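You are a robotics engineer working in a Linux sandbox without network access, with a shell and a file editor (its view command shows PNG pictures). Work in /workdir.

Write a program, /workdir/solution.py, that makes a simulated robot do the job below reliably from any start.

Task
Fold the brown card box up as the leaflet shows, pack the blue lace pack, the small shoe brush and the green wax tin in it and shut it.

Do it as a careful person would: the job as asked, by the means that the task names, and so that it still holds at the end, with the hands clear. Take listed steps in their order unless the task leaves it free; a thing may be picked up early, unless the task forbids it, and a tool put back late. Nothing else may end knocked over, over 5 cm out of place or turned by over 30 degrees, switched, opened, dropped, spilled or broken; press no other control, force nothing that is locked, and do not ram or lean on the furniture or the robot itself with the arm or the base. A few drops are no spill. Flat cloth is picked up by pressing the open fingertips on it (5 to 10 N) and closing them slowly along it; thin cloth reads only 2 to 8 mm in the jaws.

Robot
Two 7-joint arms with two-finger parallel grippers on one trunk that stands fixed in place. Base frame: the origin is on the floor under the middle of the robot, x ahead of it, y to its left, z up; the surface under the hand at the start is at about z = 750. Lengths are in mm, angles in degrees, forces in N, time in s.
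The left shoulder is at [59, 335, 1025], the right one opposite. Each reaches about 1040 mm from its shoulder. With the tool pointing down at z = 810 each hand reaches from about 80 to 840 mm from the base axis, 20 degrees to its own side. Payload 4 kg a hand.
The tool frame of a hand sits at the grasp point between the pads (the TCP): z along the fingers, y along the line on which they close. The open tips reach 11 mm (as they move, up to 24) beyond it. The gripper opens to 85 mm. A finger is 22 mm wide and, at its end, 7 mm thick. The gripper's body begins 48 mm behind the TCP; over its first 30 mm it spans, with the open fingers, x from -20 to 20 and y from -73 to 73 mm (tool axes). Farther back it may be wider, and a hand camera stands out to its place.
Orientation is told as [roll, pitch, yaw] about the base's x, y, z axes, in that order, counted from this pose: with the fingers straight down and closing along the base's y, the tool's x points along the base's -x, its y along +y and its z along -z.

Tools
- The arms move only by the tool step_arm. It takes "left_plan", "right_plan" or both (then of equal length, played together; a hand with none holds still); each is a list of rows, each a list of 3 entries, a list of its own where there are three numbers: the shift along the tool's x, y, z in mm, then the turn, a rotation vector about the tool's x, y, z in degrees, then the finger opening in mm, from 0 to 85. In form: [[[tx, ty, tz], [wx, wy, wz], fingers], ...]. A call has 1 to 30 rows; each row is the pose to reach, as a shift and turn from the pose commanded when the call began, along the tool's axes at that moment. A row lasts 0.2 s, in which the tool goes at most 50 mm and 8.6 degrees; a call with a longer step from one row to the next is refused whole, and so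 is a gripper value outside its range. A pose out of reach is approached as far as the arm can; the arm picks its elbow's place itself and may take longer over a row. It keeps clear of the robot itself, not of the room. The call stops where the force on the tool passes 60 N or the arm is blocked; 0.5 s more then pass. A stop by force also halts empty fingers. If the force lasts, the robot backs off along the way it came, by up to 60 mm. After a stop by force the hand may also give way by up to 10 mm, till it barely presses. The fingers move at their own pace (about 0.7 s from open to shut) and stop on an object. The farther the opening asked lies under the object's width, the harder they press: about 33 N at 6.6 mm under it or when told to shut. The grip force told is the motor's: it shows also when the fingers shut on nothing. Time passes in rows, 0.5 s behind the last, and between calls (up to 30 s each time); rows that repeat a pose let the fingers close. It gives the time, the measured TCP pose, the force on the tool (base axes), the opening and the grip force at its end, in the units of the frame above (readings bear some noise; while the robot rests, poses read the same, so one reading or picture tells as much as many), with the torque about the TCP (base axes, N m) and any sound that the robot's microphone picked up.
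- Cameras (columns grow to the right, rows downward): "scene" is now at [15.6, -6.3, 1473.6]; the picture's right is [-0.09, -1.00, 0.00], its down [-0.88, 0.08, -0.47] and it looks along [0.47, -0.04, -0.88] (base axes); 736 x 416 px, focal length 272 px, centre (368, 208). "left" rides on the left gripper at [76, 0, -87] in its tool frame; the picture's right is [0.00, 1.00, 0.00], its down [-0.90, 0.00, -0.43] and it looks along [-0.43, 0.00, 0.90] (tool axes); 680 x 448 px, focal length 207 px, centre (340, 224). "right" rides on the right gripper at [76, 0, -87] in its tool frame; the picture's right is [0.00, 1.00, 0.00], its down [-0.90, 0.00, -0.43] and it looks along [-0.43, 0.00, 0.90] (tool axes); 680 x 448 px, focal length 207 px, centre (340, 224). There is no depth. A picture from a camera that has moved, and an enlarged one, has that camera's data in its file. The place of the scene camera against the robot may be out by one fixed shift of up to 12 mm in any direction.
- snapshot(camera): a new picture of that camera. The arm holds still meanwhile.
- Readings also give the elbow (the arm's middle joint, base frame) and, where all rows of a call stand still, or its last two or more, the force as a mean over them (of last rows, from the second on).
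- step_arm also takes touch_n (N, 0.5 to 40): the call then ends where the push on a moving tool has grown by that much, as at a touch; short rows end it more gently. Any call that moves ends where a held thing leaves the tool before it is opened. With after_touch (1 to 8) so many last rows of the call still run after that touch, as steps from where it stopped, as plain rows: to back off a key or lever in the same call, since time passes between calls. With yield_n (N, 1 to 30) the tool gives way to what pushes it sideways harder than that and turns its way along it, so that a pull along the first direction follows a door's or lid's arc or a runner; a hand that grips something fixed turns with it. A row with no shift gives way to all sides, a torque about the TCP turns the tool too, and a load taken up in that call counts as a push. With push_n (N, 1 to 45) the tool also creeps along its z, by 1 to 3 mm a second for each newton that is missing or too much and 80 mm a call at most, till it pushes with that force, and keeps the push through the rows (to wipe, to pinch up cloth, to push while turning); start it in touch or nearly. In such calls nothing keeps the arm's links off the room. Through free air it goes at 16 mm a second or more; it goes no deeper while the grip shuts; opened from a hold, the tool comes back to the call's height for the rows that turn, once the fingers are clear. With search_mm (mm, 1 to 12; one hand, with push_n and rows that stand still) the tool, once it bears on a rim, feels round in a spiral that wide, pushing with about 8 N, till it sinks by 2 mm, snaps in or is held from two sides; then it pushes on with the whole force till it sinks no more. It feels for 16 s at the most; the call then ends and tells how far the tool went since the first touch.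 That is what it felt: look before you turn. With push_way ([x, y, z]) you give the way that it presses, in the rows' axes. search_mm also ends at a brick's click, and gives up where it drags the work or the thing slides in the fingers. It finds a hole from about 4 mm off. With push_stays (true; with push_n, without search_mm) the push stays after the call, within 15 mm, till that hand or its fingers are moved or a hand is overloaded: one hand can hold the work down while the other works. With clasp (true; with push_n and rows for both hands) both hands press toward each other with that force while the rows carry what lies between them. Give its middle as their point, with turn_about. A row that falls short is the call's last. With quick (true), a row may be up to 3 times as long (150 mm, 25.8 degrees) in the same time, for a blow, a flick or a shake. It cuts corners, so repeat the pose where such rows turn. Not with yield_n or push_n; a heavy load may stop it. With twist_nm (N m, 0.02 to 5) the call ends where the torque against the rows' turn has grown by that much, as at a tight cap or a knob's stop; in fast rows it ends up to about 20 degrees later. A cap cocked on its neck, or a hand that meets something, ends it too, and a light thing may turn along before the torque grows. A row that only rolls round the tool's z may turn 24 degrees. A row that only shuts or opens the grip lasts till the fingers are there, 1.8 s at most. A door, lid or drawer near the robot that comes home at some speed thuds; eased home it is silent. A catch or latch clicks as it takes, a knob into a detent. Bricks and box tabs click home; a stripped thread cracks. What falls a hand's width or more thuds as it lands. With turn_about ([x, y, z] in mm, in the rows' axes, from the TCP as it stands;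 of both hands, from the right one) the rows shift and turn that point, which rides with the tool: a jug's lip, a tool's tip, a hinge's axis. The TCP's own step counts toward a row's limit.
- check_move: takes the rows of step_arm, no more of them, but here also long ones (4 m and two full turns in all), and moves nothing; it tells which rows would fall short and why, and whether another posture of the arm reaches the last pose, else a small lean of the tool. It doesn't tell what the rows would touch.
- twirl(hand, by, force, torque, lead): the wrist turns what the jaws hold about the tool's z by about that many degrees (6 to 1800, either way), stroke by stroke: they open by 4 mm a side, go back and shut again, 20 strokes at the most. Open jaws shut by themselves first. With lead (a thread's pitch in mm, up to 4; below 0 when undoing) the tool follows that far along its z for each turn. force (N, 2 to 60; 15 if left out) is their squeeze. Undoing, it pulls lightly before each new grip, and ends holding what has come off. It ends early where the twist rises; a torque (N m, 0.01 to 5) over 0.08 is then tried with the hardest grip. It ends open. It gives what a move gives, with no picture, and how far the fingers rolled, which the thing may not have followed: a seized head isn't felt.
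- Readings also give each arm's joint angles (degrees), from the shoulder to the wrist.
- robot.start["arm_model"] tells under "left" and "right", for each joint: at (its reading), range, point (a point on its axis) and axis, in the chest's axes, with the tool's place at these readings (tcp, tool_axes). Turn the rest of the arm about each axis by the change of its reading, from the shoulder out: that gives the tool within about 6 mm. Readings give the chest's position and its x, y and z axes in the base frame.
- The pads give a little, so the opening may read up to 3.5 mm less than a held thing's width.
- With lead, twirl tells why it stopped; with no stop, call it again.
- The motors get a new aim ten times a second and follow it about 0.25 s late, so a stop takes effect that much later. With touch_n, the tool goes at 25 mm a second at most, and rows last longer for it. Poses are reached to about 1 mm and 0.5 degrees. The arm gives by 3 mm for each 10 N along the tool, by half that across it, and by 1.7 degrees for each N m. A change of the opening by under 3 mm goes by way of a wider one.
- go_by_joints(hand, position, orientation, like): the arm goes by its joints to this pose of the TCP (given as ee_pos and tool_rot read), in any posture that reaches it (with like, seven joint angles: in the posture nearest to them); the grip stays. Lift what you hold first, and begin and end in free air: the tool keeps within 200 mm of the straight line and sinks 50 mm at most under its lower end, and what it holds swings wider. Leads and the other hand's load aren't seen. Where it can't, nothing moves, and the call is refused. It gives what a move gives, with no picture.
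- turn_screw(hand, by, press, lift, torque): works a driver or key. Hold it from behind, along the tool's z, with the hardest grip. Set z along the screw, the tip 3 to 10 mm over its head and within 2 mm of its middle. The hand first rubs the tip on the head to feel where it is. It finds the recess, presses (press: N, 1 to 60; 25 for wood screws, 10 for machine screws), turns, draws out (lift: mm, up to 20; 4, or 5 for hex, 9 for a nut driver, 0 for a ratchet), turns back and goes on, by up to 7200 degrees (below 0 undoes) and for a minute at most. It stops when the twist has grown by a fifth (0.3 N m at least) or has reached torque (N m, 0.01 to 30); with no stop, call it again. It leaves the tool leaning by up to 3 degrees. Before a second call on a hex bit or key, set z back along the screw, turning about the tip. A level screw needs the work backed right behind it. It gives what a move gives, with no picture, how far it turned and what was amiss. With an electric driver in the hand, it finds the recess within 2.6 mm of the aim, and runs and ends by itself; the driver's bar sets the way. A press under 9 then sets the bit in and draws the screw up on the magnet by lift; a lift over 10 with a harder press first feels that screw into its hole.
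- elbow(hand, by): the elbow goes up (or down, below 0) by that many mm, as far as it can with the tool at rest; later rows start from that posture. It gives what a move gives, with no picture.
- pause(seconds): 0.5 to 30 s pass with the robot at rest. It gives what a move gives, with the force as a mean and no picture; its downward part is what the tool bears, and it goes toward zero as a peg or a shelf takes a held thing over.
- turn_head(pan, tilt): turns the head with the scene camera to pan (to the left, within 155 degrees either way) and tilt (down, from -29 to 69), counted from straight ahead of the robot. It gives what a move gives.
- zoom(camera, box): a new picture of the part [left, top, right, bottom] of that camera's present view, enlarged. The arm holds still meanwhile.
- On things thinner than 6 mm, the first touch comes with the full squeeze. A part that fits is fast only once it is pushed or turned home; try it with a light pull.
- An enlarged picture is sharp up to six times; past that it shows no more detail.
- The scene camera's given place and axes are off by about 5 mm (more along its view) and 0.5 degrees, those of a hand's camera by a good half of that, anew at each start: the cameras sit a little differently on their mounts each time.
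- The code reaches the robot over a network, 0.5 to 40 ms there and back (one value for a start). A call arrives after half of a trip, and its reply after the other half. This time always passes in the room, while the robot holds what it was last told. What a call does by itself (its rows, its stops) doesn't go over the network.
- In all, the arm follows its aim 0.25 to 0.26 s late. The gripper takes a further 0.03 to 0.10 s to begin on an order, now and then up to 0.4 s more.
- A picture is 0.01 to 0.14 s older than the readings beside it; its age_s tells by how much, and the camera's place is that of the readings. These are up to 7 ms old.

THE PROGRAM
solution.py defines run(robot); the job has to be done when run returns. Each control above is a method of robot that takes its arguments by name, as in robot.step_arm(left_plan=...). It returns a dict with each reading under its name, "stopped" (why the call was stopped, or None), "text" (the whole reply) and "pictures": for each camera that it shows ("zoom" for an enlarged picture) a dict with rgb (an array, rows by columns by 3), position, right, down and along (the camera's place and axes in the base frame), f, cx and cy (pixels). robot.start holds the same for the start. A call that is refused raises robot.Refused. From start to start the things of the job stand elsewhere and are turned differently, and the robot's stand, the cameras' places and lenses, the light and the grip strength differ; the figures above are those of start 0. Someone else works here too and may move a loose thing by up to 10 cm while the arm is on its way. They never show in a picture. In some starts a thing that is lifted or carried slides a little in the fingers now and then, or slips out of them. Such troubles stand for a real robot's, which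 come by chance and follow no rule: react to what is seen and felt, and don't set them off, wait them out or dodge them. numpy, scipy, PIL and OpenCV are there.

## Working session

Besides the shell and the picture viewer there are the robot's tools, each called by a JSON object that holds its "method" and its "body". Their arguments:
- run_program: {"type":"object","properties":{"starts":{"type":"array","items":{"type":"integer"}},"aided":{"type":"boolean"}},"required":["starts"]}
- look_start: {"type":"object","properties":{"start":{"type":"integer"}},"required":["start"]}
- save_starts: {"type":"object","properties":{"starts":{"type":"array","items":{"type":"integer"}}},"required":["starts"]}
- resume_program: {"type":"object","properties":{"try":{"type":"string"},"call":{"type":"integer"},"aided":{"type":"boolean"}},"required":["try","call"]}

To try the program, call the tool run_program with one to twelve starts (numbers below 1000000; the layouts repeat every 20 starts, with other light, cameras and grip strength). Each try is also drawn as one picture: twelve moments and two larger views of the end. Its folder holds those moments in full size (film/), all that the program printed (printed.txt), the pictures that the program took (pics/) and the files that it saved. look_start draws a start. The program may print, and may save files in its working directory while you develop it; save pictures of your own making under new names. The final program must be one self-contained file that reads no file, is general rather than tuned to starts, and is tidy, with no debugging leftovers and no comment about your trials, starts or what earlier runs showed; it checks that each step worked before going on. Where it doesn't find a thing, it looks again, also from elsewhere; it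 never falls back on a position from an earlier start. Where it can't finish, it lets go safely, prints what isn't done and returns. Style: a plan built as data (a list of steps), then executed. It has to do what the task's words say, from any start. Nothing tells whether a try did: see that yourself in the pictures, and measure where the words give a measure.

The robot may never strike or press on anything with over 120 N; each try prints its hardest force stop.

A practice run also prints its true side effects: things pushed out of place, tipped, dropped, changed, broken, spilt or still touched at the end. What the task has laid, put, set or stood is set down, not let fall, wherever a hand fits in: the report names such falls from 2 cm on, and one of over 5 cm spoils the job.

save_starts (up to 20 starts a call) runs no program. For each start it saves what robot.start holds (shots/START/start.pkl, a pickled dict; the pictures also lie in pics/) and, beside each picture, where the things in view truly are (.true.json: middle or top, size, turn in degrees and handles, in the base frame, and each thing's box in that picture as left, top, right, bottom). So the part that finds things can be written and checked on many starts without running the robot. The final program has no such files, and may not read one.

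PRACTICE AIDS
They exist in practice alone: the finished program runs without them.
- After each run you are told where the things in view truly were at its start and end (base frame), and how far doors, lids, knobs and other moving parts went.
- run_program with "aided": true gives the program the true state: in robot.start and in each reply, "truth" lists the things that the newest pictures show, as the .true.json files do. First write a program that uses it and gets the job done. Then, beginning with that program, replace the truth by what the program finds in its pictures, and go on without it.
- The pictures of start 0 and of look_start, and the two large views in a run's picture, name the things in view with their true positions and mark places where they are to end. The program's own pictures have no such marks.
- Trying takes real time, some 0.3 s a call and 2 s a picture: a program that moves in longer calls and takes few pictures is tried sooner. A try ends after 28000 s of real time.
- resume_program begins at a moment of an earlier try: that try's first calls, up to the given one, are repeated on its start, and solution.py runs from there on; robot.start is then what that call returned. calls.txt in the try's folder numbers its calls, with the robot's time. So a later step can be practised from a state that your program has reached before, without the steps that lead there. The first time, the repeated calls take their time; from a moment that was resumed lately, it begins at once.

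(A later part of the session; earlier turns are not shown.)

```bash
cd /workdir/runs; cut -c1-170 033_start121/log.txt | grep -v "^   #.* \(park\|way_out\|calibrate\)"
```

```text
== find the blank and the things #0
   #1 survey t=3 R[420 -380 190] F[0 0 -0] w85.2 e202 [-56 23 -52 105 8 62 92]
   #2 survey t=20 L[400 350 250] F[0 -0 0] w85.1 e343 [-12 7 -9 104 1 70 162]
     item blue  g0 s0.66 [316 228 -54] [2 1 9 2]
     item small g0 s1.14 [496 226 -58] [2 4 10 -1]
     item green g0 s0.90 [479 125 0] [-1 2 10 -0]
== ok: find the blank and the things t=21 elbow 343 force 2 L [-12 7 -9 104 1 70 162] R [-55 23 -52 105 8 62 92]
== align the cameras #5
  @7 look a0.91 0.1s box[468 -104 -29] err[-3.7 2.6 -0.7] | 
== ok: align the cameras t=35 elbow 343 force 2 L [-12 7 -9 104 1 70 162] R [-4 42 -35 118 31 -2 12]
== raise the far side #15
   #17 grip_slots t=39 R[0 84 59] F[0 0 0] w71.8 e315 
   #19 grip_slots t=41 R[0 85 7] F[-1 1 -0] w71.8 e315 
     stopped: stopped in row 6 (right hand): the force on the tool changed by as much as was asked; the commanded pose now l
   #20 grip_slots t=42 R[1 86 1] F[-0 0 0] w72.2 e314 
   #21 grip_slots t=44 R[-1 82 3] F[-1 -1 8] w57.9 e314 
   #22 grip_slots t=45 R[-2 82 3] F[-2 1 2] w57.9 e314 
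   #23 bring_box t=48 R[-48 10 4] F[-0 0 -0] w57.9 e319 
  @24 look a0.97 0.1s box[430 -150 0] err[-1.3 1.4 -0.0] | 
   #25 raise_side t=50 L[156 112 102] F[-1 -0 -1] w0.0 R[-2 82 19] F[1 -0 0] w57.9 e279 
   #26 raise_side t=52 L[153 51 42] F[1 -1 -1] w0.0 R[-2 82 19] F[0 0 -0] w57.9 e237 
   #27 raise_side t=53 L[138 52 10] F[-1 -1 0] w0.0 R[-2 82 19] F[0 1 1] w57.9 e244 
   #28 raise_side t=58 L[92 53 28] F[5 -0 -1] w0.0 R[-2 82 3] F[-6 -0 12] w57.9 e259 
   #29 raise_side t=61 L[150 92 102] F[1 -0 0] w0.0 R[0 83 3] F[-2 0 9] w57.9 e269 
   #30 raise_side t=63 L[0 241 170] F[0 0 -0] w0.0 R[-1 82 3] F[-0 1 -1] w57.9 e319 
  @31 look a0.98 0.4s box[431 -151 0] err[-1.1 1.7 -0.2] | SF=48/49
== ok: raise the far side t=63 elbow 319 force 13 L [7 21 -21 104 -8 49 139] R [-26 62 -56 119 53 16 31]
== raise the near side #31
   #32 raise_side t=66 L[-156 111 103] F[-0 1 0] w0.0 R[-0 82 16] F[0 -0 -1] w57.9 e170 
   #33 raise_side t=68 L[-153 53 43] F[0 -0 -1] w0.0 R[-0 82 16] F[0 0 -2] w57.9 e88 
   #34 raise_side t=69 L[-138 52 9] F[1 0 -0] w0.0 R[-0 82 16] F[-0 1 0] w57.9 e56 
   #35 raise_side t=74 L[-92 51 25] F[-5 1 1] w0.0 R[3 82 3] F[5 0 9] w57.9 e75 
   #36 raise_side t=76 L[-151 91 103] F[1 0 0] w0.0 R[1 82 3] F[2 -0 12] w57.9 e159 
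   #37 raise_side t=78 L[0 239 169] F[-1 0 -2] w0.0 R[-1 82 3] F[-0 -0 0] w57.9 e321 
  @38 look a0.87 0.5s box[430 -151 0] err[-0.7 1.0 -0.0] | SN=48/48
== ok: raise the near side t=78 elbow 321 force 12 L [5 22 -23 104 -7 49 138] R [-26 62 -57 119 54 16 30]
== stand the sides upright #38
  @42 look a0.85 0.2s box[430 -151 -0] err[-1.0 0.7 0.1] | 
   #43 press_floor t=87 R[-1 -36 14] F[-1 -1 1] w0.1 e324 
   #44 press_floor t=88 R[-1 -35 8] F[-5 -3 22] w0.1 e324 
   #45 over_bend t=90 L[139 38 48] F[-0 -0 -1] w0.0 R[-1 -35 8] F[-4 -3 22] w0.1 e238 
   #46 over_bend t=91 L[138 38 24] F[0 1 -0] w0.0 R[-1 -35 8] F[-4 -3 22] w0.1 e234 
   #47 over_bend t=94 L[63 37 26] F[6 1 10] w0.0 R[-1 -35 8] F[-4 -4 22] w0.1 e255 
   #49 over_bend t=103 L[119 36 103] F[-0 0 -0] w0.0 R[-1 -34 8] F[-4 -3 22] w0.1 e245 
   #50 over_bend t=106 L[0 129 110] F[-0 -0 0] w0.0 R[-1 -34 8] F[-4 -2 23] w0.1 e191 
   #51 over_bend t=108 L[-139 29 49] F[0 -0 0] w0.0 R[-0 -34 8] F[-5 -4 23] w0.1 e107 
   #52 over_bend t=109 L[-137 30 24] F[-1 0 -1] w0.0 R[-0 -34 8] F[-4 -2 23] w0.1 e84 
   #53 over_bend t=112 L[-59 30 21] F[-12 5 16] w0.0 R[3 -34 8] F[1 -1 20] w0.1 e93 
   #55 over_bend t=122 L[-118 30 104] F[0 1 1] w0.0 R[3 -34 8] F[1 -1 21] w0.1 e153 
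   #56 over_bend t=123 L[1 130 110] F[-0 -0 1] w0.0 R[3 -34 8] F[1 -2 21] w0.1 e196 
   #57 release t=124 R[0 -35 105] F[-1 0 -0] w0.1 e195 
  @59 look a0.82 0.7s box[434 -150 -1] err[-1.1 0.9 0.2] | SF=84/? SN=90/? EbF=0/-12 EbN=0/-31 EfF=0/-12 EfN=0/-31
== ok: stand the sides upright t=126 elbow 324 force 24 L [5 22 -23 104 -7 49 138] R [-69 47 -96 95 33 84 61]
== fold the front ears in #59
  @60 look a0.84 0.2s box[434 -150 -1] err[-1.1 0.9 0.1] | EbF=0/-12 EbN=0/-31 EfF=0/-12 EfN=0/-31
   #61 press_floor t=130 R[-0 -34 13] F[0 -0 1] w0.1 e320 
   #62 press_floor t=131 R[-0 -35 8] F[-3 -2 22] w0.1 e320 
   #63 fold_ears t=132 L[0 139 130] F[-1 0 0] w0.0 R[-0 -35 8] F[-4 -2 22] w0.1 e209 
   #64 fold_ear t=134 L[-133 96 92] F[0 1 -1] w0.0 R[-0 -35 8] F[-4 -3 22] w0.1 e200 
   #65 fold_ear t=138 L[-59 38 22] F[1 1 0] w0.0 R[1 -35 8] F[-2 -3 22] w0.1 e137 
   #67 fold_ear t=143 L[-1 130 104] F[0 -1 0] w0.0 R[1 -35 8] F[-2 -3 21] w0.1 e224 
   #68 fold_ear t=145 L[133 99 88] F[-1 0 -0] w0.0 R[1 -35 8] F[-2 -2 22] w0.1 e184 
   #69 fold_ear t=149 L[60 37 25] F[-1 -1 0] w0.0 R[1 -35 8] F[-2 -2 22] w0.1 e143 
   #71 fold_ear t=154 L[-1 131 106] F[0 -0 0] w0.0 R[2 -35 8] F[-1 -4 21] w0.1 e226 
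   #72 release t=155 R[-0 -36 104] F[0 0 -0] w0.1 e226 
  @74 look a0.85 0.6s box[436 -150 -2] err[-0.6 1.1 -0.4] | EbF=0/-12 EfF=90/86 EfN=88/89
== ok: fold the front ears in t=157 elbow 331 force 23 L [3 23 -26 103 -5 50 138] R [-69 46 -96 94 32 84 61]
== fold the back ears in #74
  @75 look a0.87 0.2s box[436 -150 -2] err[-0.6 1.1 -0.4] | EbF=0/-12
   #76 press_floor t=160 L[1 50 10] F[1 -1 0] w0.0 e184 
   #77 press_floor t=162 L[1 49 3] F[-3 5 17] w0.0 e181 
   #78 fold_ears t=164 L[1 49 3] F[-3 5 17] w0.0 R[1 -140 130] F[-0 1 1] w0.1 e181 
   #79 fold_ear t=166 L[1 49 3] F[-2 6 17] w0.0 R[-130 -93 92] F[-0 -0 -0] w0.1 e181 
   #80 fold_ear t=170 L[2 49 3] F[-3 3 17] w0.0 R[-61 -43 23] F[1 -0 -0] w0.1 e183 
   #82 fold_ear t=175 L[2 49 3] F[-4 4 17] w0.0 R[-0 -130 104] F[1 0 0] w0.1 e183 
   #83 fold_ear t=176 L[2 49 3] F[-3 3 16] w0.0 R[131 -93 89] F[-1 -1 -1] w0.1 e183 
   #84 fold_ear t=180 L[2 49 3] F[-3 3 16] w0.0 R[60 -44 24] F[-0 -0 -0] w0.1 e183 
   #86 fold_ear t=185 L[2 49 3] F[-3 4 16] w0.0 R[-0 -130 105] F[-0 1 0] w0.1 e183 
   #87 release t=186 L[0 50 100] F[-0 0 -0] w0.0 e209 
  @89 look a0.90 0.6s box[436 -151 -2] err[-1.0 0.8 -0.4] | EbF=86/86 EbN=88/87
== ok: fold the back ears in t=189 elbow 327 force 18 L [3 24 -26 102 -5 50 138] R [-70 43 -94 95 30 82 63]
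== roll the front wall over into its slots #89
   #90 take_stance t=198 L[1 240 170] F[0 0 -1] w0.0 e295 [15 22 -10 102 -13 51 -14]
  @91 look a0.90 0.2s box[436 -151 -2] err[-0.9 0.8 -0.4] | 
   #92 grip_side t=201 R[94 -58 66] F[-0 -1 0] w33.8 e295 
   #93 grip_side t=202 R[90 -35 17] F[-1 0 0] w33.8 e295 
   #94 grip_side t=204 R[90 -35 17] F[-0 0 -0] w2.8 e295 
   #95 raise_front t=206 L[50 217 93] F[0 0 -0] w0.0 R[90 -35 17] F[-0 -1 0] w3.1 e389 
   #96 raise_front t=208 L[50 194 6] F[0 0 1] w0.0 R[90 -37 39] F[0 -0 0] w3.1 e400 
   #97 raise_front t=211 L[50 100 84] F[-0 1 -1] w0.0 R[88 -35 17] F[-0 -2 9] w3.1 e315 
   #98 lock_front t=212 L[21 72 79] F[-1 3 3] w18.8 R[88 -35 17] F[-2 -2 8] w3.1 e244 
   #99 lock_front t=214 L[13 56 42] F[0 1 3] w48.8 R[88 -36 17] F[-2 -1 9] w3.1 e182 
   #100 lock_front t=216 L[2 62 16] F[1 -0 4] w32.0 R[88 -36 17] F[-3 -2 8] w3.1 e65 
   #101 lock_front t=217 L[1 66 14] F[-1 5 10] w23.4 R[88 -36 17] F[-3 -2 8] w3.1 e66 
   #102 lock_front t=218 L[2 66 14] F[-1 4 8] w22.1 R[88 -36 17] F[-2 -2 8] w3.1 e69 
   #103 lock_front t=219 L[2 67 15] F[0 2 10] w20.3 R[88 -36 17] F[-2 -2 9] w3.1 e71 
   #104 lock_front t=220 L[2 68 15] F[-1 1 7] w19.9 R[88 -36 17] F[-0 -2 8] w3.1 e71 
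   #105 lock_front t=221 L[2 68 14] F[1 1 7] w19.2 R[88 -36 17] F[-2 -2 8] w3.1 e71 
   #106 lock_front t=222 L[2 69 15] F[-1 5 10] w15.2 R[88 -36 17] F[-2 -2 9] w3.1 e84 
   #107 lock_front t=223 L[2 70 15] F[-1 3 9] w13.2 R[88 -36 17] F[-1 -3 9] w3.1 e100 
   #108 lock_front t=224 L[2 70 15] F[1 -2 8] w14.3 R[88 -36 18] F[-2 -2 9] w3.1 e112 
   #109 lock_front t=226 L[2 73 14] F[-0 6 9] w9.3 R[88 -36 17] F[-2 -2 9] w3.1 e68 
   #110 lock_front t=226 L[2 72 14] F[3 -1 5] w10.5 R[88 -36 17] F[-1 -1 7] w3.1 e81 
   #111 lock_front t=227 L[3 72 14] F[3 -2 6] w11.8 R[88 -36 18] F[-2 -1 10] w3.1 e96 
   #112 lock_front t=228 L[2 71 14] F[2 -4 7] w14.4 R[88 -36 18] F[-3 -1 10] w3.1 e112 
     heard: click, click
   #113 lock_front t=230 L[2 73 14] F[0 6 8] w9.6 R[88 -35 17] F[-0 -2 8] w3.1 e69 
   #114 lock_front t=231 L[1 72 9] F[-0 0 0] w26.0 R[88 -35 17] F[-1 -0 9] w3.1 e67 
   #115 lock_front t=233 L[-1 72 75] F[0 -1 1] w26.0 R[88 -35 17] F[-2 -1 8] w3.1 e86 
  @118 look a0.64 0.2s box[439 -151 -1] err[-2.1 -0.0 0.3] | 
== ok: roll the front wall over into its slots t=237 elbow 400 force 12 L [31 21 12 103 -23 54 -5] R [-69 44 -94 95 30 82 63]
== raise the back wall #118
   #119 grip_wall t=240 L[-5 72 67] F[0 0 0] w30.0 e85 
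   #120 grip_wall t=242 L[-6 73 12] F[-0 0 -1] w9.3 e68 
   #121 bring_box t=244 L[25 155 13] F[1 0 -0] w9.3 e110 
  @122 look a0.72 0.2s box[478 -71 4] err[-1.3 0.6 -0.0] | 
   #124 take_stance t=249 L[-6 74 13] F[-1 0 2] w9.3 R[0 -290 244] F[-0 0 0] w0.0 e110 [-61 50 -67 80 5 81 5]
   #125 raise_back t=251 L[-6 74 13] F[1 -0 0] w9.3 R[0 -325 75] F[-0 -0 0] w0.0 e110 
   #126 raise_back t=252 L[-7 75 14] F[0 -0 -1] w9.3 R[-1 -320 6] F[-1 0 0] w0.0 e132 
   #127 raise_back t=256 L[-6 74 12] F[-1 1 7] w9.3 R[0 -31 202] F[1 -1 0] w0.0 e108 
   #129 raise_back t=262 L[-7 73 12] F[-1 1 6] w9.3 R[-0 -250 223] F[1 0 -1] w0.0 e107 
  @131 look a0.61 0.3s box[479 -71 4] err[-2.7 0.3 -0.3] | BW=40/38
== ok: raise the back wall t=262 elbow 132 force 7 L [48 46 16 90 -15 46 -31] R [-61 50 -68 80 6 80 4]
== fold the near wing in #131
  @132 look a0.74 0.2s box[479 -71 5] err[-2.6 0.1 -0.7] | BW=33/38
   #133 hold_for_lid t=264 L[-6 73 12] F[-2 0 11] w9.3 e107 
   #134 bend_in t=265 L[-6 73 12] F[-2 1 14] w9.3 R[-125 -261 152] F[0 -1 -0] w69.7 e106 
   #135 bend_in t=267 L[-6 73 12] F[-1 1 13] w9.3 R[-104 -189 91] F[1 0 0] w69.7 e106 
   #136 bend_in t=269 L[-6 73 12] F[-1 1 14] w9.3 R[-105 -195 96] F[1 2 0] w2.7 e106 
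   #137 bend_in t=275 L[-5 73 12] F[1 0 12] w9.3 R[-77 -87 154] F[-1 -1 0] w2.7 e106 
   #138 bend_in t=278 L[-5 73 12] F[0 1 14] w9.3 R[-95 -182 111] F[-0 -1 2] w2.7 e107 
   #139 bend_in t=280 L[-5 73 12] F[0 2 13] w9.3 R[-96 -182 110] F[-0 -0 0] w23.8 e107 
   #140 bend_in t=281 L[-5 73 12] F[0 1 13] w9.3 R[-106 -241 183] F[1 0 -0] w23.8 e107 
   #141 squeeze_wing t=285 L[-5 73 12] F[-1 2 11] w9.3 R[-122 -287 139] F[-0 -0 1] w42.9 e105 
   #142 squeeze_wing t=286 L[-5 73 12] F[-1 -0 10] w9.3 R[-91 -216 76] F[-0 0 1] w42.9 e105 
   #143 squeeze_wing t=289 L[-5 73 12] F[-1 -1 10] w9.3 R[-90 -75 155] F[-0 -0 -0] w42.9 e108 
   #144 squeeze_wing t=291 L[-4 73 12] F[2 -1 12] w9.8 R[-82 -61 147] F[-4 -1 1] w29.3 e107 
   #145 squeeze_wing t=293 L[-0 74 12] F[8 -2 10] w9.8 R[-70 -69 147] F[-9 -1 1] w9.7 e105 
   #147 squeeze_wing t=297 L[-4 74 12] F[2 1 9] w9.6 R[-79 -61 147] F[-0 -1 1] w26.9 e109 
   #148 squeeze_wing t=298 L[-2 73 12] F[5 -1 9] w9.6 R[-69 -69 147] F[-8 -1 1] w10.2 e108 
   #150 squeeze_wing t=302 L[-5 74 12] F[2 2 12] w8.8 R[-79 -60 147] F[1 0 -0] w26.7 e106 
   #151 squeeze_wing t=304 L[-5 74 11] F[1 0 11] w8.8 R[-86 -65 151] F[-1 -1 0] w35.8 e106 
   #152 squeeze_wing t=308 L[-5 73 11] F[1 1 13] w8.8 R[-117 -269 153] F[-0 0 -1] w35.8 e106 
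  @154 look a0.77 0.4s box[480 -71 5] err[-2.9 0.1 -0.0] | BW=35/40 WN=94/?
== ok: fold the near wing in t=310 elbow 109 force 15 L [48 46 16 90 -16 46 -31] R [-59 48 -63 78 2 82 8]
== fold the far wing in #154
  @155 look a0.79 0.2s box[480 -71 5] err[-2.8 0.0 -0.0] | BW=35/40
   #156 bring_box t=312 L[-51 80 12] F[0 1 1] w8.8 e111 
  @157 look a0.68 0.2s box[429 -69 0] err[-3.4 0.3 -0.2] | BW=34/39
   #158 hold_for_lid t=313 L[-6 73 11] F[1 1 10] w8.8 e111 
   #159 bend_in t=314 L[-6 72 11] F[-0 -0 10] w8.8 R[125 -259 157] F[0 -0 0] w69.7 e111 
   #160 bend_in t=316 L[-6 72 11] F[-1 0 8] w8.8 R[103 -187 93] F[0 0 0] w69.7 e111 
   #161 bend_in t=318 L[-6 73 11] F[-0 1 12] w8.8 R[106 -193 98] F[-1 -1 1] w2.8 e111 
   #162 bend_in t=324 L[-5 73 11] F[-1 -1 8] w9.6 R[77 -86 153] F[-1 -0 -0] w3.3 e109 
   #163 bend_in t=327 L[-5 73 11] F[1 -0 12] w9.3 R[96 -181 111] F[1 -0 2] w2.7 e109 
   #164 bend_in t=328 L[-5 73 11] F[1 1 12] w9.3 R[96 -181 111] F[0 0 0] w24.1 e109 
   #165 bend_in t=330 L[-5 73 11] F[-2 1 9] w9.3 R[107 -239 185] F[1 0 0] w24.1 e109 
   #166 squeeze_wing t=335 L[-5 73 11] F[1 1 12] w9.3 R[122 -285 141] F[-0 1 -0] w42.9 e109 
   #167 squeeze_wing t=336 L[-5 73 11] F[1 1 10] w9.3 R[90 -214 77] F[0 -0 1] w42.9 e109 
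   #168 squeeze_wing t=339 L[-6 73 11] F[-0 -0 8] w9.3 R[90 -75 155] F[0 -2 0] w43.2 e109 
   #169 squeeze_wing t=342 L[-7 72 11] F[-1 -0 9] w9.3 R[82 -61 148] F[4 -1 -1] w28.7 e109 
   #170 squeeze_wing t=344 L[-10 71 11] F[-6 -0 10] w10.1 R[68 -70 149] F[4 -0 1] w8.4 e111 
   #172 squeeze_wing t=348 L[-7 72 11] F[-2 -0 10] w9.0 R[78 -60 148] F[-0 0 1] w27.2 e107 
   #173 squeeze_wing t=349 L[-8 71 11] F[-4 -0 10] w9.6 R[68 -69 150] F[6 -1 1] w10.0 e112 
   #175 squeeze_wing t=353 L[-7 72 11] F[-3 1 9] w8.8 R[79 -60 148] F[2 -1 1] w26.1 e110 
   #176 squeeze_wing t=355 L[-6 73 11] F[-1 -0 8] w8.8 R[86 -65 151] F[-0 -0 -0] w36.1 e112 
   #177 squeeze_wing t=358 L[-6 72 10] F[1 0 12] w8.8 R[117 -267 158] F[0 -0 1] w36.1 e112 
  @179 look a0.62 0.4s box[429 -70 0] err[-2.4 0.2 -0.3] | BW=36/40 WF=92/?
== ok: fold the far wing in t=360 elbow 112 force 12 L [50 43 14 97 -15 42 -30] R [-73 41 -68 95 -2 75 10]
== fold the flap in #179
  @180 look a0.63 0.2s box[429 -70 0] err[-2.4 0.2 -0.4] | BW=36/40
   #181 hold_for_lid t=361 L[-7 73 10] F[-0 1 11] w8.8 e112 
   #182 bend_in t=363 L[-7 73 10] F[1 0 5] w8.8 R[44 -270 171] F[1 -0 1] w70.6 e112 
   #183 bend_in t=364 L[-7 73 10] F[1 -1 6] w8.8 R[28 -226 132] F[0 1 -1] w70.6 e112 
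   #184 bend_in t=366 L[-7 73 10] F[1 -0 8] w8.8 R[30 -232 137] F[-1 0 0] w2.8 e112 
   #185 bend_in t=370 L[-6 73 9] F[-0 1 6] w8.8 R[30 -241 93] F[0 -2 2] w2.9 e110 
   #186 bend_in t=372 L[-6 73 10] F[1 1 8] w8.8 R[30 -217 143] F[-1 -1 1] w2.9 e110 
   #187 bend_in t=374 L[-7 73 10] F[1 -0 9] w8.8 R[30 -218 141] F[-1 -0 0] w23.5 e110 
   #188 bend_in t=375 L[-7 73 9] F[-1 -0 10] w8.8 R[43 -211 190] F[-0 0 1] w23.5 e110 
  @190 look a0.69 0.5s box[429 -70 0] err[-2.9 0.3 -0.2] | BW=32/37 FL=48/53
== ok: fold the flap in t=377 elbow 112 force 11 L [51 43 14 97 -14 41 -30] R [-70 37 -59 95 -8 75 17]
== pack the blue lace pack #190
   #192 seek t=383 L[-29 421 251] F[1 0 0] w0.0 e319 
  @193 look a0.64 0.3s box[429 -69 0] err[-2.7 -1.2 -0.3] | BW=31/37 LID=9/3 FL=48/53
     item blue  g0 s0.66 [318 230 -52] [0 -1 9 0]
     item small g0 s1.18 [498 228 -58] [0 2 10 -1]
     item green g0 s0.91 [479 128 0] [-1 -1 10 -0]
   #195 pick_up t=386 L[-111 299 110] F[-0 -0 0] w66.9 e292 
     item blue  g0 s0.69 [321 229 -52] [-3 0 9 0]
   #197 pick_up t=387 L[-106 300 36] F[-0 -1 0] w66.5 e260 
   #198 pick_up t=389 L[-106 299 6] F[-0 1 -1] w66.5 e249 
   #199 pick_up t=390 L[-106 299 7] F[-0 -0 -0] w39.0 e250 
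   #200 pack t=394 L[-26 24 71] F[0 -0 0] w39.0 e78 
     stopped: stopped in row 13 (left hand): the force on the tool changed by as much as was asked; the commanded pose now l
   #201 set_down t=398 L[-27 23 10] F[1 -0 1] w39.0 e58 
   #202 set_down t=399 L[-27 23 10] F[-0 -1 -1] w50.1 e58 
   #203 set_down t=401 L[-28 24 121] F[-1 0 -0] w50.1 e100 
   #204 packed t=404 L[-27 418 250] F[-0 1 0] w0.0 e307 
  @205 look a0.65 0.2s box[429 -69 0] err[-2.9 -1.1 -0.3] | BW=31/37 LID=9/3 FL=48/53
     item blue  g3 s0.78 [406 -45 2] [-5 -1 12 -2]
== ok: pack the blue lace pack t=404 elbow 319 force 2 L [35 6 43 106 -5 70 9] R [-70 37 -58 95 -8 75 17]
== pack the small shoe brush #206
   #207 seek t=406 L[-28 419 250] F[0 0 0] w0.0 e306 
  @208 look a0.64 0.2s box[429 -69 0] err[-2.8 -1.2 -0.3] | BW=31/37 LID=9/3 FL=48/53
     item blue  g0 s0.76 [406 -46 2] [-5 0 12 -2]
     item small g0 s1.23 [498 228 -58] [0 2 10 -1]
     item green g0 s0.91 [479 128 0] [-1 -1 10 -0]
   #210 pick_up t=409 L[70 295 109] F[0 1 -0] w54.5 e223 
     item small g0 s0.94 [503 227 -60] [-5 3 10 1]
   #212 pick_up t=410 L[74 297 38] F[1 -1 1] w54.5 e213 
   #213 pick_up t=412 L[75 296 8] F[0 -0 -1] w54.5 e209 
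   #214 pick_up t=413 L[75 296 9] F[1 0 -0] w28.1 e209 
   #215 pack t=418 L[-28 -33 73] F[1 1 -0] w28.1 e29 
     stopped: stopped in row 13 (left hand): the force on the tool changed by as much as was asked; the commanded pose now l
   #216 set_down t=421 L[-28 -33 11] F[-0 0 0] w28.1 e8 
   #217 set_down t=422 L[-28 -33 11] F[0 0 0] w37.9 e8 
   #218 set_down t=424 L[-30 -33 122] F[-1 0 0] w37.9 e45 
   #219 packed t=427 L[-29 418 250] F[0 -1 0] w0.0 e287 
  @220 look a0.65 0.2s box[429 -69 0] err[-2.8 -1.1 -0.3] | BW=31/37 LID=9/3 FL=48/53
     item small g3 s0.54 [399 -103 -2] [-2 1 13 2]
== ok: pack the small shoe brush t=427 elbow 306 force 2 L [50 8 61 106 -8 70 14] R [-69 37 -58 95 -8 75 17]
== pack the green wax tin #221
   #222 seek t=428 L[-29 418 250] F[0 -0 -0] w0.0 e287 
  @223 look a0.64 0.2s box[429 -69 0] err[-2.8 -1.2 -0.4] | BW=31/37 LID=9/3 FL=48/53
     item blue  g0 s0.77 [406 -46 2] [-5 0 12 -2]
     item small g0 s0.40 [700 50 24] [-303 -152 13 -24]
     item green g0 s0.92 [479 128 0] [-1 -1 10 -0]
   #225 pick_up t=430 L[51 196 105] F[1 0 -0] w78.4 e119 
     item green g0 s0.88 [482 129 0] [-4 -2 10 -0]
   #227 pick_up t=432 L[54 198 35] F[0 0 0] w78.4 e106 
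   #228 pick_up t=433 L[55 199 6] F[-1 1 -0] w78.4 e100 
   #229 pick_up t=436 L[55 199 6] F[1 0 -0] w51.2 e96 
   #230 pack t=438 L[46 0 71] F[-1 -0 0] w51.2 e32 
     stopped: stopped in row 13 (left hand): the force on the tool changed by as much as was asked; the commanded pose now l
   #231 set_down t=442 L[47 2 9] F[0 0 1] w51.2 e13 
   #232 set_down t=443 L[46 1 9] F[0 -0 -1] w61.9 e16 
   #233 set_down t=444 L[46 -0 119] F[1 -1 0] w61.9 e40 
   #234 packed t=447 L[-27 418 251] F[1 -0 -1] w0.0 e278 
  @235 look a0.65 0.2s box[429 -69 0] err[-2.8 -1.1 -0.3] | BW=31/37 LID=9/3 FL=48/53
     item green g3 s0.52 [471 -66 0] [-0 -1 13 -0]
== ok: pack the green wax tin t=447 elbow 287 force 2 L [50 9 62 105 -8 71 14] R [-69 37 -58 95 -8 75 17]
== shut the lid #236
  @238 look a0.64 0.2s box[429 -69 0] err[-2.9 -1.0 -0.3] | LID=9/3 FL=48/53
   #239 take_stance t=452 L[0 149 170] F[-0 -0 -0] w0.0 e282 [22 20 12 112 -45 51 18]
   #240 shut t=454 R[-1 -236 66] F[0 -1 1] w53.6 e282 
   #241 shut t=455 L[-0 69 63] F[-0 -1 0] w0.0 e296 
   #242 shut t=456 L[0 68 54] F[-1 1 10] w0.0 e298 
   #243 shut t=460 R[0 -30 132] F[0 -2 0] w53.6 e298 
   #244 shut t=462 R[0 -59 52] F[1 -4 1] w54.2 e298 
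   #245 shut t=464 L[-0 51 153] F[-0 -0 0] w26.8 e281 
   #246 shut t=466 L[1 42 105] F[-2 2 1] w27.2 R[1 -58 49] F[0 -3 2] w54.2 e274 
   #247 shut t=468 L[1 51 67] F[0 5 1] w28.0 R[1 -57 40] F[-1 -3 2] w54.2 e277 
   #248 shut t=469 L[0 68 69] F[-0 -1 1] w44.4 e136 
   #249 shut t=471 L[0 70 45] F[-1 0 1] w44.4 R[1 -55 33] F[0 -0 -0] w53.7 e126 
   #251 shut t=477 R[1 -109 105] F[-1 -0 1] w53.7 e129 
   #252 shut t=480 L[1 70 105] F[0 -0 0] w44.4 e151 
  @257 look a0.29 0.8s box[429 -69 0] err[-2.9 -0.0 -0.3] | LID=90/92
  !! Trying to shut the lid: the box is not to be seen.
  @260 look a0.29 0.5s box[429 -69 0] err[-2.9 -0.0 -0.3] | 
  !! Trying to shut the lid: the box is not to be seen.
  @263 look a0.28 0.5s box[429 -69 0] err[-2.9 -0.0 -0.3] | 
  !! Trying to shut the lid: the box is not to be seen.
  @266 look a0.28 0.5s box[429 -69 0] err[-2.9 -0.0 -0.3] | 
  !! Trying to shut the lid: the box is not to be seen.
== FAILED: shut the lid t=485 elbow 298 force 11 L [31 20 24 113 -49 55 22] R [-66 33 -51 95 -13 76 22]
  !! Not done: shut the lid.
```

```bash
cd /workdir/runs; for n in 130 133 139 122 120; do echo "######## $n"; grep -E "^  @|^== (ok|FAIL)|!!|heard|stopped" 033_start$n/log.txt | cut -c1-150 | uniq | head -42; done
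```

```text
######## 130
== ok: find the blank and the things t=23 elbow 346 force 1 L [-14 7 -12 104 1 70 162] R [-55 22 -51 105 8 62 92]
  @7 look a0.94 0.1s box[396 -57 19] err[1.1 3.2 -0.6] | 
== ok: align the cameras t=38 elbow 347 force 2 L [-14 7 -12 104 1 70 162] R [-12 56 -60 112 26 26 57]
     stopped: stopped in row 6 (right hand): the force on the tool changed by as much as was asked; the commanded pose now l
  @24 look a0.98 0.1s box[393 -120 0] err[-1.2 0.7 -0.0] | 
  @31 look a0.98 0.4s box[395 -120 -0] err[-1.6 1.3 0.0] | SF=48/49
== ok: raise the far side t=64 elbow 338 force 14 L [2 16 -23 112 -10 47 143] R [-14 54 -45 125 27 2 50]
  @33 look a0.99 0.1s box[430 -120 -0] err[-1.3 0.7 0.0] | 
  @40 look a0.86 0.4s box[430 -120 0] err[-1.7 1.7 -0.2] | SN=52/49
== ok: raise the near side t=80 elbow 333 force 13 L [9 19 -12 107 -14 50 148] R [-17 57 -48 118 27 10 52]
  @44 look a0.86 0.2s box[430 -120 0] err[-0.7 1.1 -0.1] | 
  @61 look a0.81 0.7s box[432 -120 -1] err[-1.3 1.3 -0.3] | SF=84/? SN=90/? EbF=0/-12 EbN=0/-33 EfF=0/-12 EfN=0/-33
== ok: stand the sides upright t=129 elbow 317 force 25 L [9 19 -12 106 -13 50 148] R [-66 32 -81 96 18 75 74]
  @62 look a0.81 0.2s box[432 -120 -1] err[-1.4 1.3 -0.3] | EbF=0/-12 EbN=0/-33 EfF=0/-12 EfN=0/-33
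  @76 look a0.80 0.7s box[434 -120 -1] err[-1.2 1.0 0.3] | EbF=0/-12 EfF=92/88 EfN=90/90
== ok: fold the front ears in t=161 elbow 318 force 24 L [7 20 -14 105 -12 50 148] R [-66 33 -81 96 18 75 73]
  @77 look a0.79 0.2s box[434 -120 -1] err[-1.2 1.1 0.3] | EbF=0/-12
  @91 look a0.89 0.7s box[434 -120 -1] err[-1.2 1.4 0.3] | EbF=88/87 EbN=88/86
== ok: fold the back ears in t=193 elbow 322 force 17 L [6 21 -16 104 -11 51 147] R [-66 31 -79 97 16 74 75]
  @93 look a0.90 0.2s box[434 -120 -1] err[-1.2 1.3 0.3] | 
  !! Trying to roll the front wall over into its slots: the tabs did not click.
  @127 look a0.77 0.2s box[434 -121 -1] err[-0.4 0.7 -0.3] | WT=82/74 IW=98/105
     heard: click, click
  @156 look a0.47 0.5s box[434 -121 -1] err[-0.4 -0.3 0.7] | 
  !! Trying to roll the front wall over into its slots: the box is not to be seen.
  @159 look a0.47 0.5s box[434 -121 -1] err[-0.4 -0.3 0.7] | 
  !! Trying to roll the front wall over into its slots: the box is not to be seen.
  @162 look a0.49 0.5s box[434 -121 -1] err[-0.4 -0.3 0.7] | 
  !! Trying to roll the front wall over into its slots: the box is not to be seen.
== FAILED: roll the front wall over into its slots t=290 elbow 412 force 13 L [40 20 29 106 -30 56 6] R [-66 32 -79 96 16 75 74]
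  !! Not done: roll the front wall over into its slots; raise the back wall; fold the near wing in; fold the far wing in; fold the flap in; pack the b
######## 133
== ok: find the blank and the things t=7 elbow 382 force 1 L [-15 7 -13 104 2 70 162] R [-55 22 -51 105 8 62 92]
  @7 look a0.91 0.1s box[460 -140 -46] err[-6.3 2.5 -0.1] | 
== ok: align the cameras t=22 elbow 347 force 1 L [-15 7 -13 104 2 70 162] R [8 35 -15 125 29 -13 -4]
     stopped: stopped in row 6 (right hand): the force on the tool changed by as much as was asked; the commanded pose now l
  @24 look a0.98 0.1s box[429 -194 0] err[0.6 1.5 -0.2] | 
  @31 look a0.98 0.4s box[428 -194 0] err[0.7 1.1 -0.0] | SF=28/47
  !! Trying to raise the far side: the far side stands at only 28 degrees.
     stopped: stopped in row 5 (right hand): the force on the tool changed by as much as was asked; the commanded pose now l
  @47 look a0.99 0.4s box[427 -195 0] err[0.1 1.9 -0.2] | SF=52/51
== ok: raise the far side t=77 elbow 318 force 18 L [6 25 -31 101 1 49 125] R [-37 70 -67 120 66 27 26]
  @54 look a0.88 0.4s box[427 -196 0] err[0.3 1.6 -0.1] | SN=46/46
== ok: raise the near side t=92 elbow 324 force 12 L [5 25 -32 102 0 48 126] R [-37 70 -67 120 66 27 25]
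  @58 look a0.85 0.2s box[427 -196 -0] err[-0.1 1.6 0.0] | 
  @75 look a0.81 0.6s box[429 -195 -1] err[0.1 1.8 -0.4] | SF=84/? SN=66/? EbF=0/-12 EbN=0/-26 EfF=0/-12 EfN=0/-26
  !! Trying to stand the sides upright: the near side stands at only 66 degrees.
  @76 look a0.82 0.1s box[429 -195 -1] err[0.2 1.8 -0.4] | EbF=0/-12 EbN=0/-26 EfF=0/-12 EfN=0/-26
  @87 look a0.82 0.6s box[429 -196 -1] err[0.8 1.8 -0.4] | SF=84/? SN=66/? EbF=0/-12 EbN=0/-36 EfF=0/-12 EfN=0/-36
  !! Trying to stand the sides upright: the near side stands at only 66 degrees.
  @88 look a0.83 0.2s box[429 -196 -1] err[0.7 1.8 -0.4] | EbF=0/-12 EbN=0/-36 EfF=0/-12 EfN=0/-36
  @99 look a0.83 0.7s box[429 -196 -1] err[0.5 1.7 -0.4] | SF=84/? SN=66/? EbF=0/-12 EbN=0/-37 EfF=0/-12 EfN=0/-37
  !! Trying to stand the sides upright: the near side stands at only 66 degrees.
  @100 look a0.83 0.2s box[429 -196 -1] err[0.5 1.6 -0.4] | EbF=0/-12 EbN=0/-37 EfF=0/-12 EfN=0/-37
  @111 look a0.84 0.6s box[430 -195 -1] err[0.2 1.4 -0.4] | SF=84/? SN=66/94 EbF=0/-12 EfF=0/-12 EfN=0/-37
  !! Trying to stand the sides upright: the near side stands at only 66 degrees.
== FAILED: stand the sides upright t=216 elbow 329 force 25 L [3 27 -36 100 4 49 124] R [-71 53 -102 92 39 91 61]
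  !! Not done: stand the sides upright; fold the front ears in; fold the back ears in; roll the front wall over into its slots; raise the back wall; f
######## 139
== ok: find the blank and the things t=22 elbow 350 force 2 L [-14 7 -12 104 2 70 162] R [-55 22 -51 105 8 62 92]
  @7 look a0.64 0.2s box[338 41 7] err[7.1 -2.1 -0.6] | 
== ok: align the cameras t=37 elbow 348 force 1 L [-14 7 -12 104 2 70 162] R [10 48 -48 115 40 8 17]
     stopped: stopped in row 6 (right hand): the force on the tool changed by as much as was asked; the commanded pose now l
  @24 look a0.98 0.1s box[361 -120 -0] err[0.5 0.5 0.2] | 
  @31 look a0.99 0.4s box[362 -120 -0] err[-0.0 0.7 0.0] | SF=46/46
== ok: raise the far side t=63 elbow 340 force 17 L [7 12 -18 117 -14 45 145] R [-10 51 -39 130 50 -6 24]
  @33 look a0.98 0.1s box[409 -120 -0] err[-0.1 0.6 0.0] | 
  @40 look a0.93 0.5s box[407 -121 -0] err[-0.2 0.5 0.0] | SN=48/49
== ok: raise the near side t=80 elbow 333 force 13 L [0 18 -24 110 -10 49 143] R [-17 57 -49 122 52 6 26]
  @44 look a0.89 0.2s box[408 -121 -0] err[-0.6 0.7 0.1] | 
  @61 look a0.81 0.8s box[409 -121 -1] err[0.0 0.6 -0.2] | SF=-14/? SN=68/? EbF=0/-12 EfF=0/-12 EfN=0/-40
  !! Trying to stand the sides upright: the far side stands at only -14 degrees.
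  @62 look a0.80 0.2s box[409 -121 -1] err[-0.1 0.6 -0.2] | EbF=0/-12 EfF=0/-12 EfN=0/-40
  @79 look a0.78 0.6s box[409 -121 -1] err[0.5 0.2 -0.3] | SF=-18/? SN=68/? EbF=0/-21 EfF=0/-20 EfN=0/-40
  !! Trying to stand the sides upright: the far side stands at only -18 degrees.
  @80 look a0.79 0.2s box[409 -121 -1] err[0.4 0.2 -0.3] | EbF=0/-21 EfF=0/-20 EfN=0/-40
  @97 look a0.78 0.7s box[411 -122 -1] err[0.8 0.9 -0.4] | SF=-18/? SN=94/? EbF=0/-23 EfF=0/-21 EfN=0/-40
  !! Trying to stand the sides upright: the far side stands at only -18 degrees.
  @98 look a0.76 0.2s box[411 -122 -1] err[0.7 1.0 -0.4] | EbF=0/-23 EfF=0/-21 EfN=0/-40
  @109 look a0.76 0.6s box[409 -121 -1] err[0.6 1.3 -0.4] | SF=-18/? SN=94/? EbF=0/-23 EfF=0/-21 EfN=0/-40
  !! Trying to stand the sides upright: the far side stands at only -18 degrees.
== FAILED: stand the sides upright t=237 elbow 341 force 28 L [4 18 -19 109 -11 48 146] R [-71 44 -100 100 31 81 57]
  !! Not done: stand the sides upright; fold the front ears in; fold the back ears in; roll the front wall over into its slots; raise the back wall; f
######## 122
== ok: find the blank and the things t=8 elbow 397 force 1 L [-14 7 -12 104 2 70 162] R [-55 22 -51 106 8 61 92]
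  @9 look a0.14 0.4s box[465 -43 2] err[3.8 -4.9 -0.3] | 
  !! Trying to align the cameras: the box is not to be seen.
  @13 look a0.14 0.4s box[465 -43 2] err[3.8 -4.9 -0.3] | 
  !! Trying to align the cameras: the box is not to be seen.
  @16 look a0.14 0.4s box[465 -43 2] err[3.8 -4.9 -0.3] | 
  !! Trying to align the cameras: the box is not to be seen.
  @19 look a0.13 0.4s box[465 -43 2] err[3.8 -4.9 -0.3] | 
  !! Trying to align the cameras: the box is not to be seen.
== FAILED: align the cameras t=11 elbow 354 force 1 L [-7 20 -18 106 -10 52 154] R [-39 24 -53 90 4 72 80]
  !! Not done: align the cameras; raise the far side; raise the near side; stand the sides upright; fold the front ears in; fold the back ears in; rol
######## 120
== ok: find the blank and the things t=21 elbow 344 force 1 L [-12 7 -9 104 1 70 162] R [-55 22 -51 105 8 62 92]
  @9 look a0.08 0.4s box[466 -136 -11] err[13.1 -2.1 0.0] | 
  !! Trying to align the cameras: the box is not to be seen.
  @13 look a0.09 0.4s box[466 -136 -11] err[13.1 -2.1 0.0] | 
  !! Trying to align the cameras: the box is not to be seen.
  @16 look a0.08 0.4s box[466 -136 -11] err[13.1 -2.1 0.0] | 
  !! Trying to align the cameras: the box is not to be seen.
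  @19 look a0.09 0.4s box[466 -136 -11] err[13.1 -2.1 0.0] | 
  !! Trying to align the cameras: the box is not to be seen.
== FAILED: align the cameras t=25 elbow 344 force 1 L [5 32 -20 86 -5 60 152] R [-59 16 -53 99 -3 70 87]
  !! Not done: align the cameras; raise the far side; raise the near side; stand the sides upright; fold the front ears in; fold the back ears in; rol
```

```bash
cd /workdir/dev; ls; wc -l src/*; cat build.sh; cat src/a_geom.py
```

```text
build.sh
debug.py
dry.py
dry2.py
e1.py
e2.py
e3.py
lib.py
mk.sh
mock.py
show.sh
src
st.py
tv.py
vis.py
  176 src/a_geom.py
  325 src/b_sight.py
  214 src/c_arms.py
  172 src/d_job.py
  780 src/e_steps.py
 1667 total
#!/bin/bash
# build.sh [extra files]: solution.py = src/* + extras (debug only)
cd /workdir/dev; cat src/*.py "$@" > ../solution.py; python3 -m py_compile ../solution.py && wc -l ../solution.py
"""Folds the card box, packs the three things in it and shuts it.

Millimetres and degrees throughout. Hand poses are written in the box's frame: its origin is on
the table under the middle of the box's floor, a points to the far side, b to the front wall.
"""
import math
import re
from collections import namedtuple

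import cv2
import numpy as np
from scipy.ndimage import map_coordinates
from scipy.optimize import least_squares
from scipy.spatial.transform import Rotation

TABLE = 750.0
HANDS = ('left', 'right')
FAR, NEAR = 1, -1
FRONT, BACK = 1, -1


class Trouble(Exception):
    """A step did not go as it should."""


# ---------------------------------------------------------------------------------- geometry

def vec(*values):
    return np.array(values, float)


def unit(v):
    v = np.asarray(v, float)
    return v / np.linalg.norm(v)


def cos_sin(angle):
    return math.cos(math.radians(angle)), math.sin(math.radians(angle))


def wrap(angle, period=360):
    return (angle + period / 2) % period - period / 2


def turned(axis, angle):
    x, y, z = unit(axis)
    c, s = cos_sin(angle)
    cross = np.array([[0, -z, y], [z, 0, -x], [-y, x, 0]])
    return np.eye(3) + s * cross + (1 - c) * cross @ cross


X, Y, UP = np.eye(3)


class Place(namedtuple('Place', 'x y yaw')):
    """A place and heading on the table."""

    @property
    def axes(self):
        return turned(UP, self.yaw)

    def to_base(self, points):
        return np.asarray(points, float) @ self.axes.T + (self.x, self.y, TABLE)

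    def from_base(self, points):
        return (np.asarray(points, float) - (self.x, self.y, TABLE)) @ self.axes

    def distance(self, other):
        return math.hypot(self.x - other.x, self.y - other.y)

    def turn_to(self, other):
        return wrap(other.yaw - self.yaw)

    def sees(self, other):
        """Another place, in this one's frame."""
        return Place(*self.from_base((other.x, other.y, 0))[:2], self.turn_to(other))

    def toward(self, other, share):
        return Place(self.x + share * (other.x - self.x), self.y + share * (other.y - self.y),
                     self.yaw + share * self.turn_to(other))


# ---------------------------------------------------------------------------------- the blank

CARD = 3.0
Panel = namedtuple('Panel', 'parent outward crease outline')
SIDE = {FAR: 'far side', NEAR: 'near side'}
WING = {FAR: 'far wing', NEAR: 'near wing'}
EAR = {(FAR, FRONT): 'far front ear', (NEAR, FRONT): 'near front ear',
       (FAR, BACK): 'far back ear', (NEAR, BACK): 'near back ear'}


def blank_panels():
    """Each panel's parent, the way it lies from it, its crease's offset and its flat outline."""
    def whole(half):
        return np.array(half + [(-a, b) for a, b in reversed(half)], float)

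    panels = {
        'floor': Panel(None, None, 0, whole([(86.5, -76.5), (86.5, 76.5)])),
        'front wall': Panel('floor', Y, 76.5, whole([(88, 76.5), (88, 124.2)])),
        'wall top': Panel('front wall', Y, 124.2, whole([(84, 124.2), (84, 131.6)])),
        'inner wall': Panel('wall top', Y, 131.6, whole(
            [(83.6, 131.6), (81, 179), (65, 179), (63, 182), (33, 182), (31, 179)])),
        'back wall': Panel('floor', -Y, 76.5, whole([(86, -76.5), (86, -124.2)])),
        'lid': Panel('back wall', -Y, 124.2, whole([(82.5, -124.2), (82.5, -267.3)])),
        'flap': Panel('lid', -Y, 267.3, whole([(77, -267.3), (65.5, -306.5)])),
    }
    for s in (FAR, NEAR):
        mirror = vec(s, 1)
        panels[SIDE[s]] = Panel('floor', s * X, 86.5, mirror * [
            (86.5, -74), (134.5, -74), (134.5, 74), (86.5, 74)])
        panels[EAR[s, FRONT]] = Panel(SIDE[s], Y, 74, mirror * [
            (90, 74), (133, 74), (133, 115), (123, 134.5), (90, 134.5)])
        panels[EAR[s, BACK]] = Panel(SIDE[s], -Y, 74, mirror * [
            (89.3, -74), (132.5, -74), (132.5, -108.5), (122.3, -127.7), (89.3, -127.7)])
        panels[WING[s]] = Panel('lid', s * X, 82.5, mirror * [
            (82.5, -130), (97, -137), (107, -147), (115, -160), (122, -174), (122, -245),
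            (82.5, -260)])
    return panels


PANELS = blank_panels()
FLAT = {name: 0.0 for name in PANELS if name != 'floor'}


def fold_up(angles):
    """The turn and shift that take each panel from the flat blank to its folded place."""
    frames = {'floor': (np.eye(3), np.zeros(3))}
    for name, angle in ((name, angles[name]) for name in FLAT):
        panel = PANELS[name]
        axes, shift = frames[panel.parent]
        turn = turned((panel.outward[1], -panel.outward[0], 0), angle)
        pivot = panel.outward * panel.crease + UP * CARD / 2
        frames[name] = axes @ turn, shift + axes @ (pivot - turn @ pivot)
    return frames


def at_height(points, height):
    return np.column_stack([points, np.full(len(points), float(height))])


def along_outline(outline, spacing, margin):
    """Points spread over an outline's edges, and the edges' directions there."""
    points, ways = [], []
    for start, end in zip(outline, np.roll(outline, -1, axis=0)):
        length = np.linalg.norm(end - start)
        way = (end - start) / length
        for d in np.arange(margin, length - margin + 0.01, spacing):
            points.append(start + d * way)
            ways.append(way)
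    return np.array(points), np.array(ways)


RIMS = {name: along_outline(panel.outline, 4.0, 3.0) for name, panel in PANELS.items()}


def cut_edges(name):
    """The points of a panel's rim that lie on no crease."""
    points = RIMS[name][0]
    creases = [panel for other, panel in PANELS.items()
               if panel.parent and name in (other, panel.parent)]
    return points[np.all([np.abs(points @ panel.outward[:2] - panel.crease) > 1
                          for panel in creases], 0)]


CUT_EDGES = {name: cut_edges(name) for name in FLAT}


def slabs(place, angles, names=PANELS):
    """The corners of both faces of each panel, in the base frame."""
    frames = fold_up(angles)
    for name in names:
        axes, shift = frames[name]
        yield [place.to_base(at_height(PANELS[name].outline, z) @ axes.T + shift)
               for z in (0, CARD)]
```

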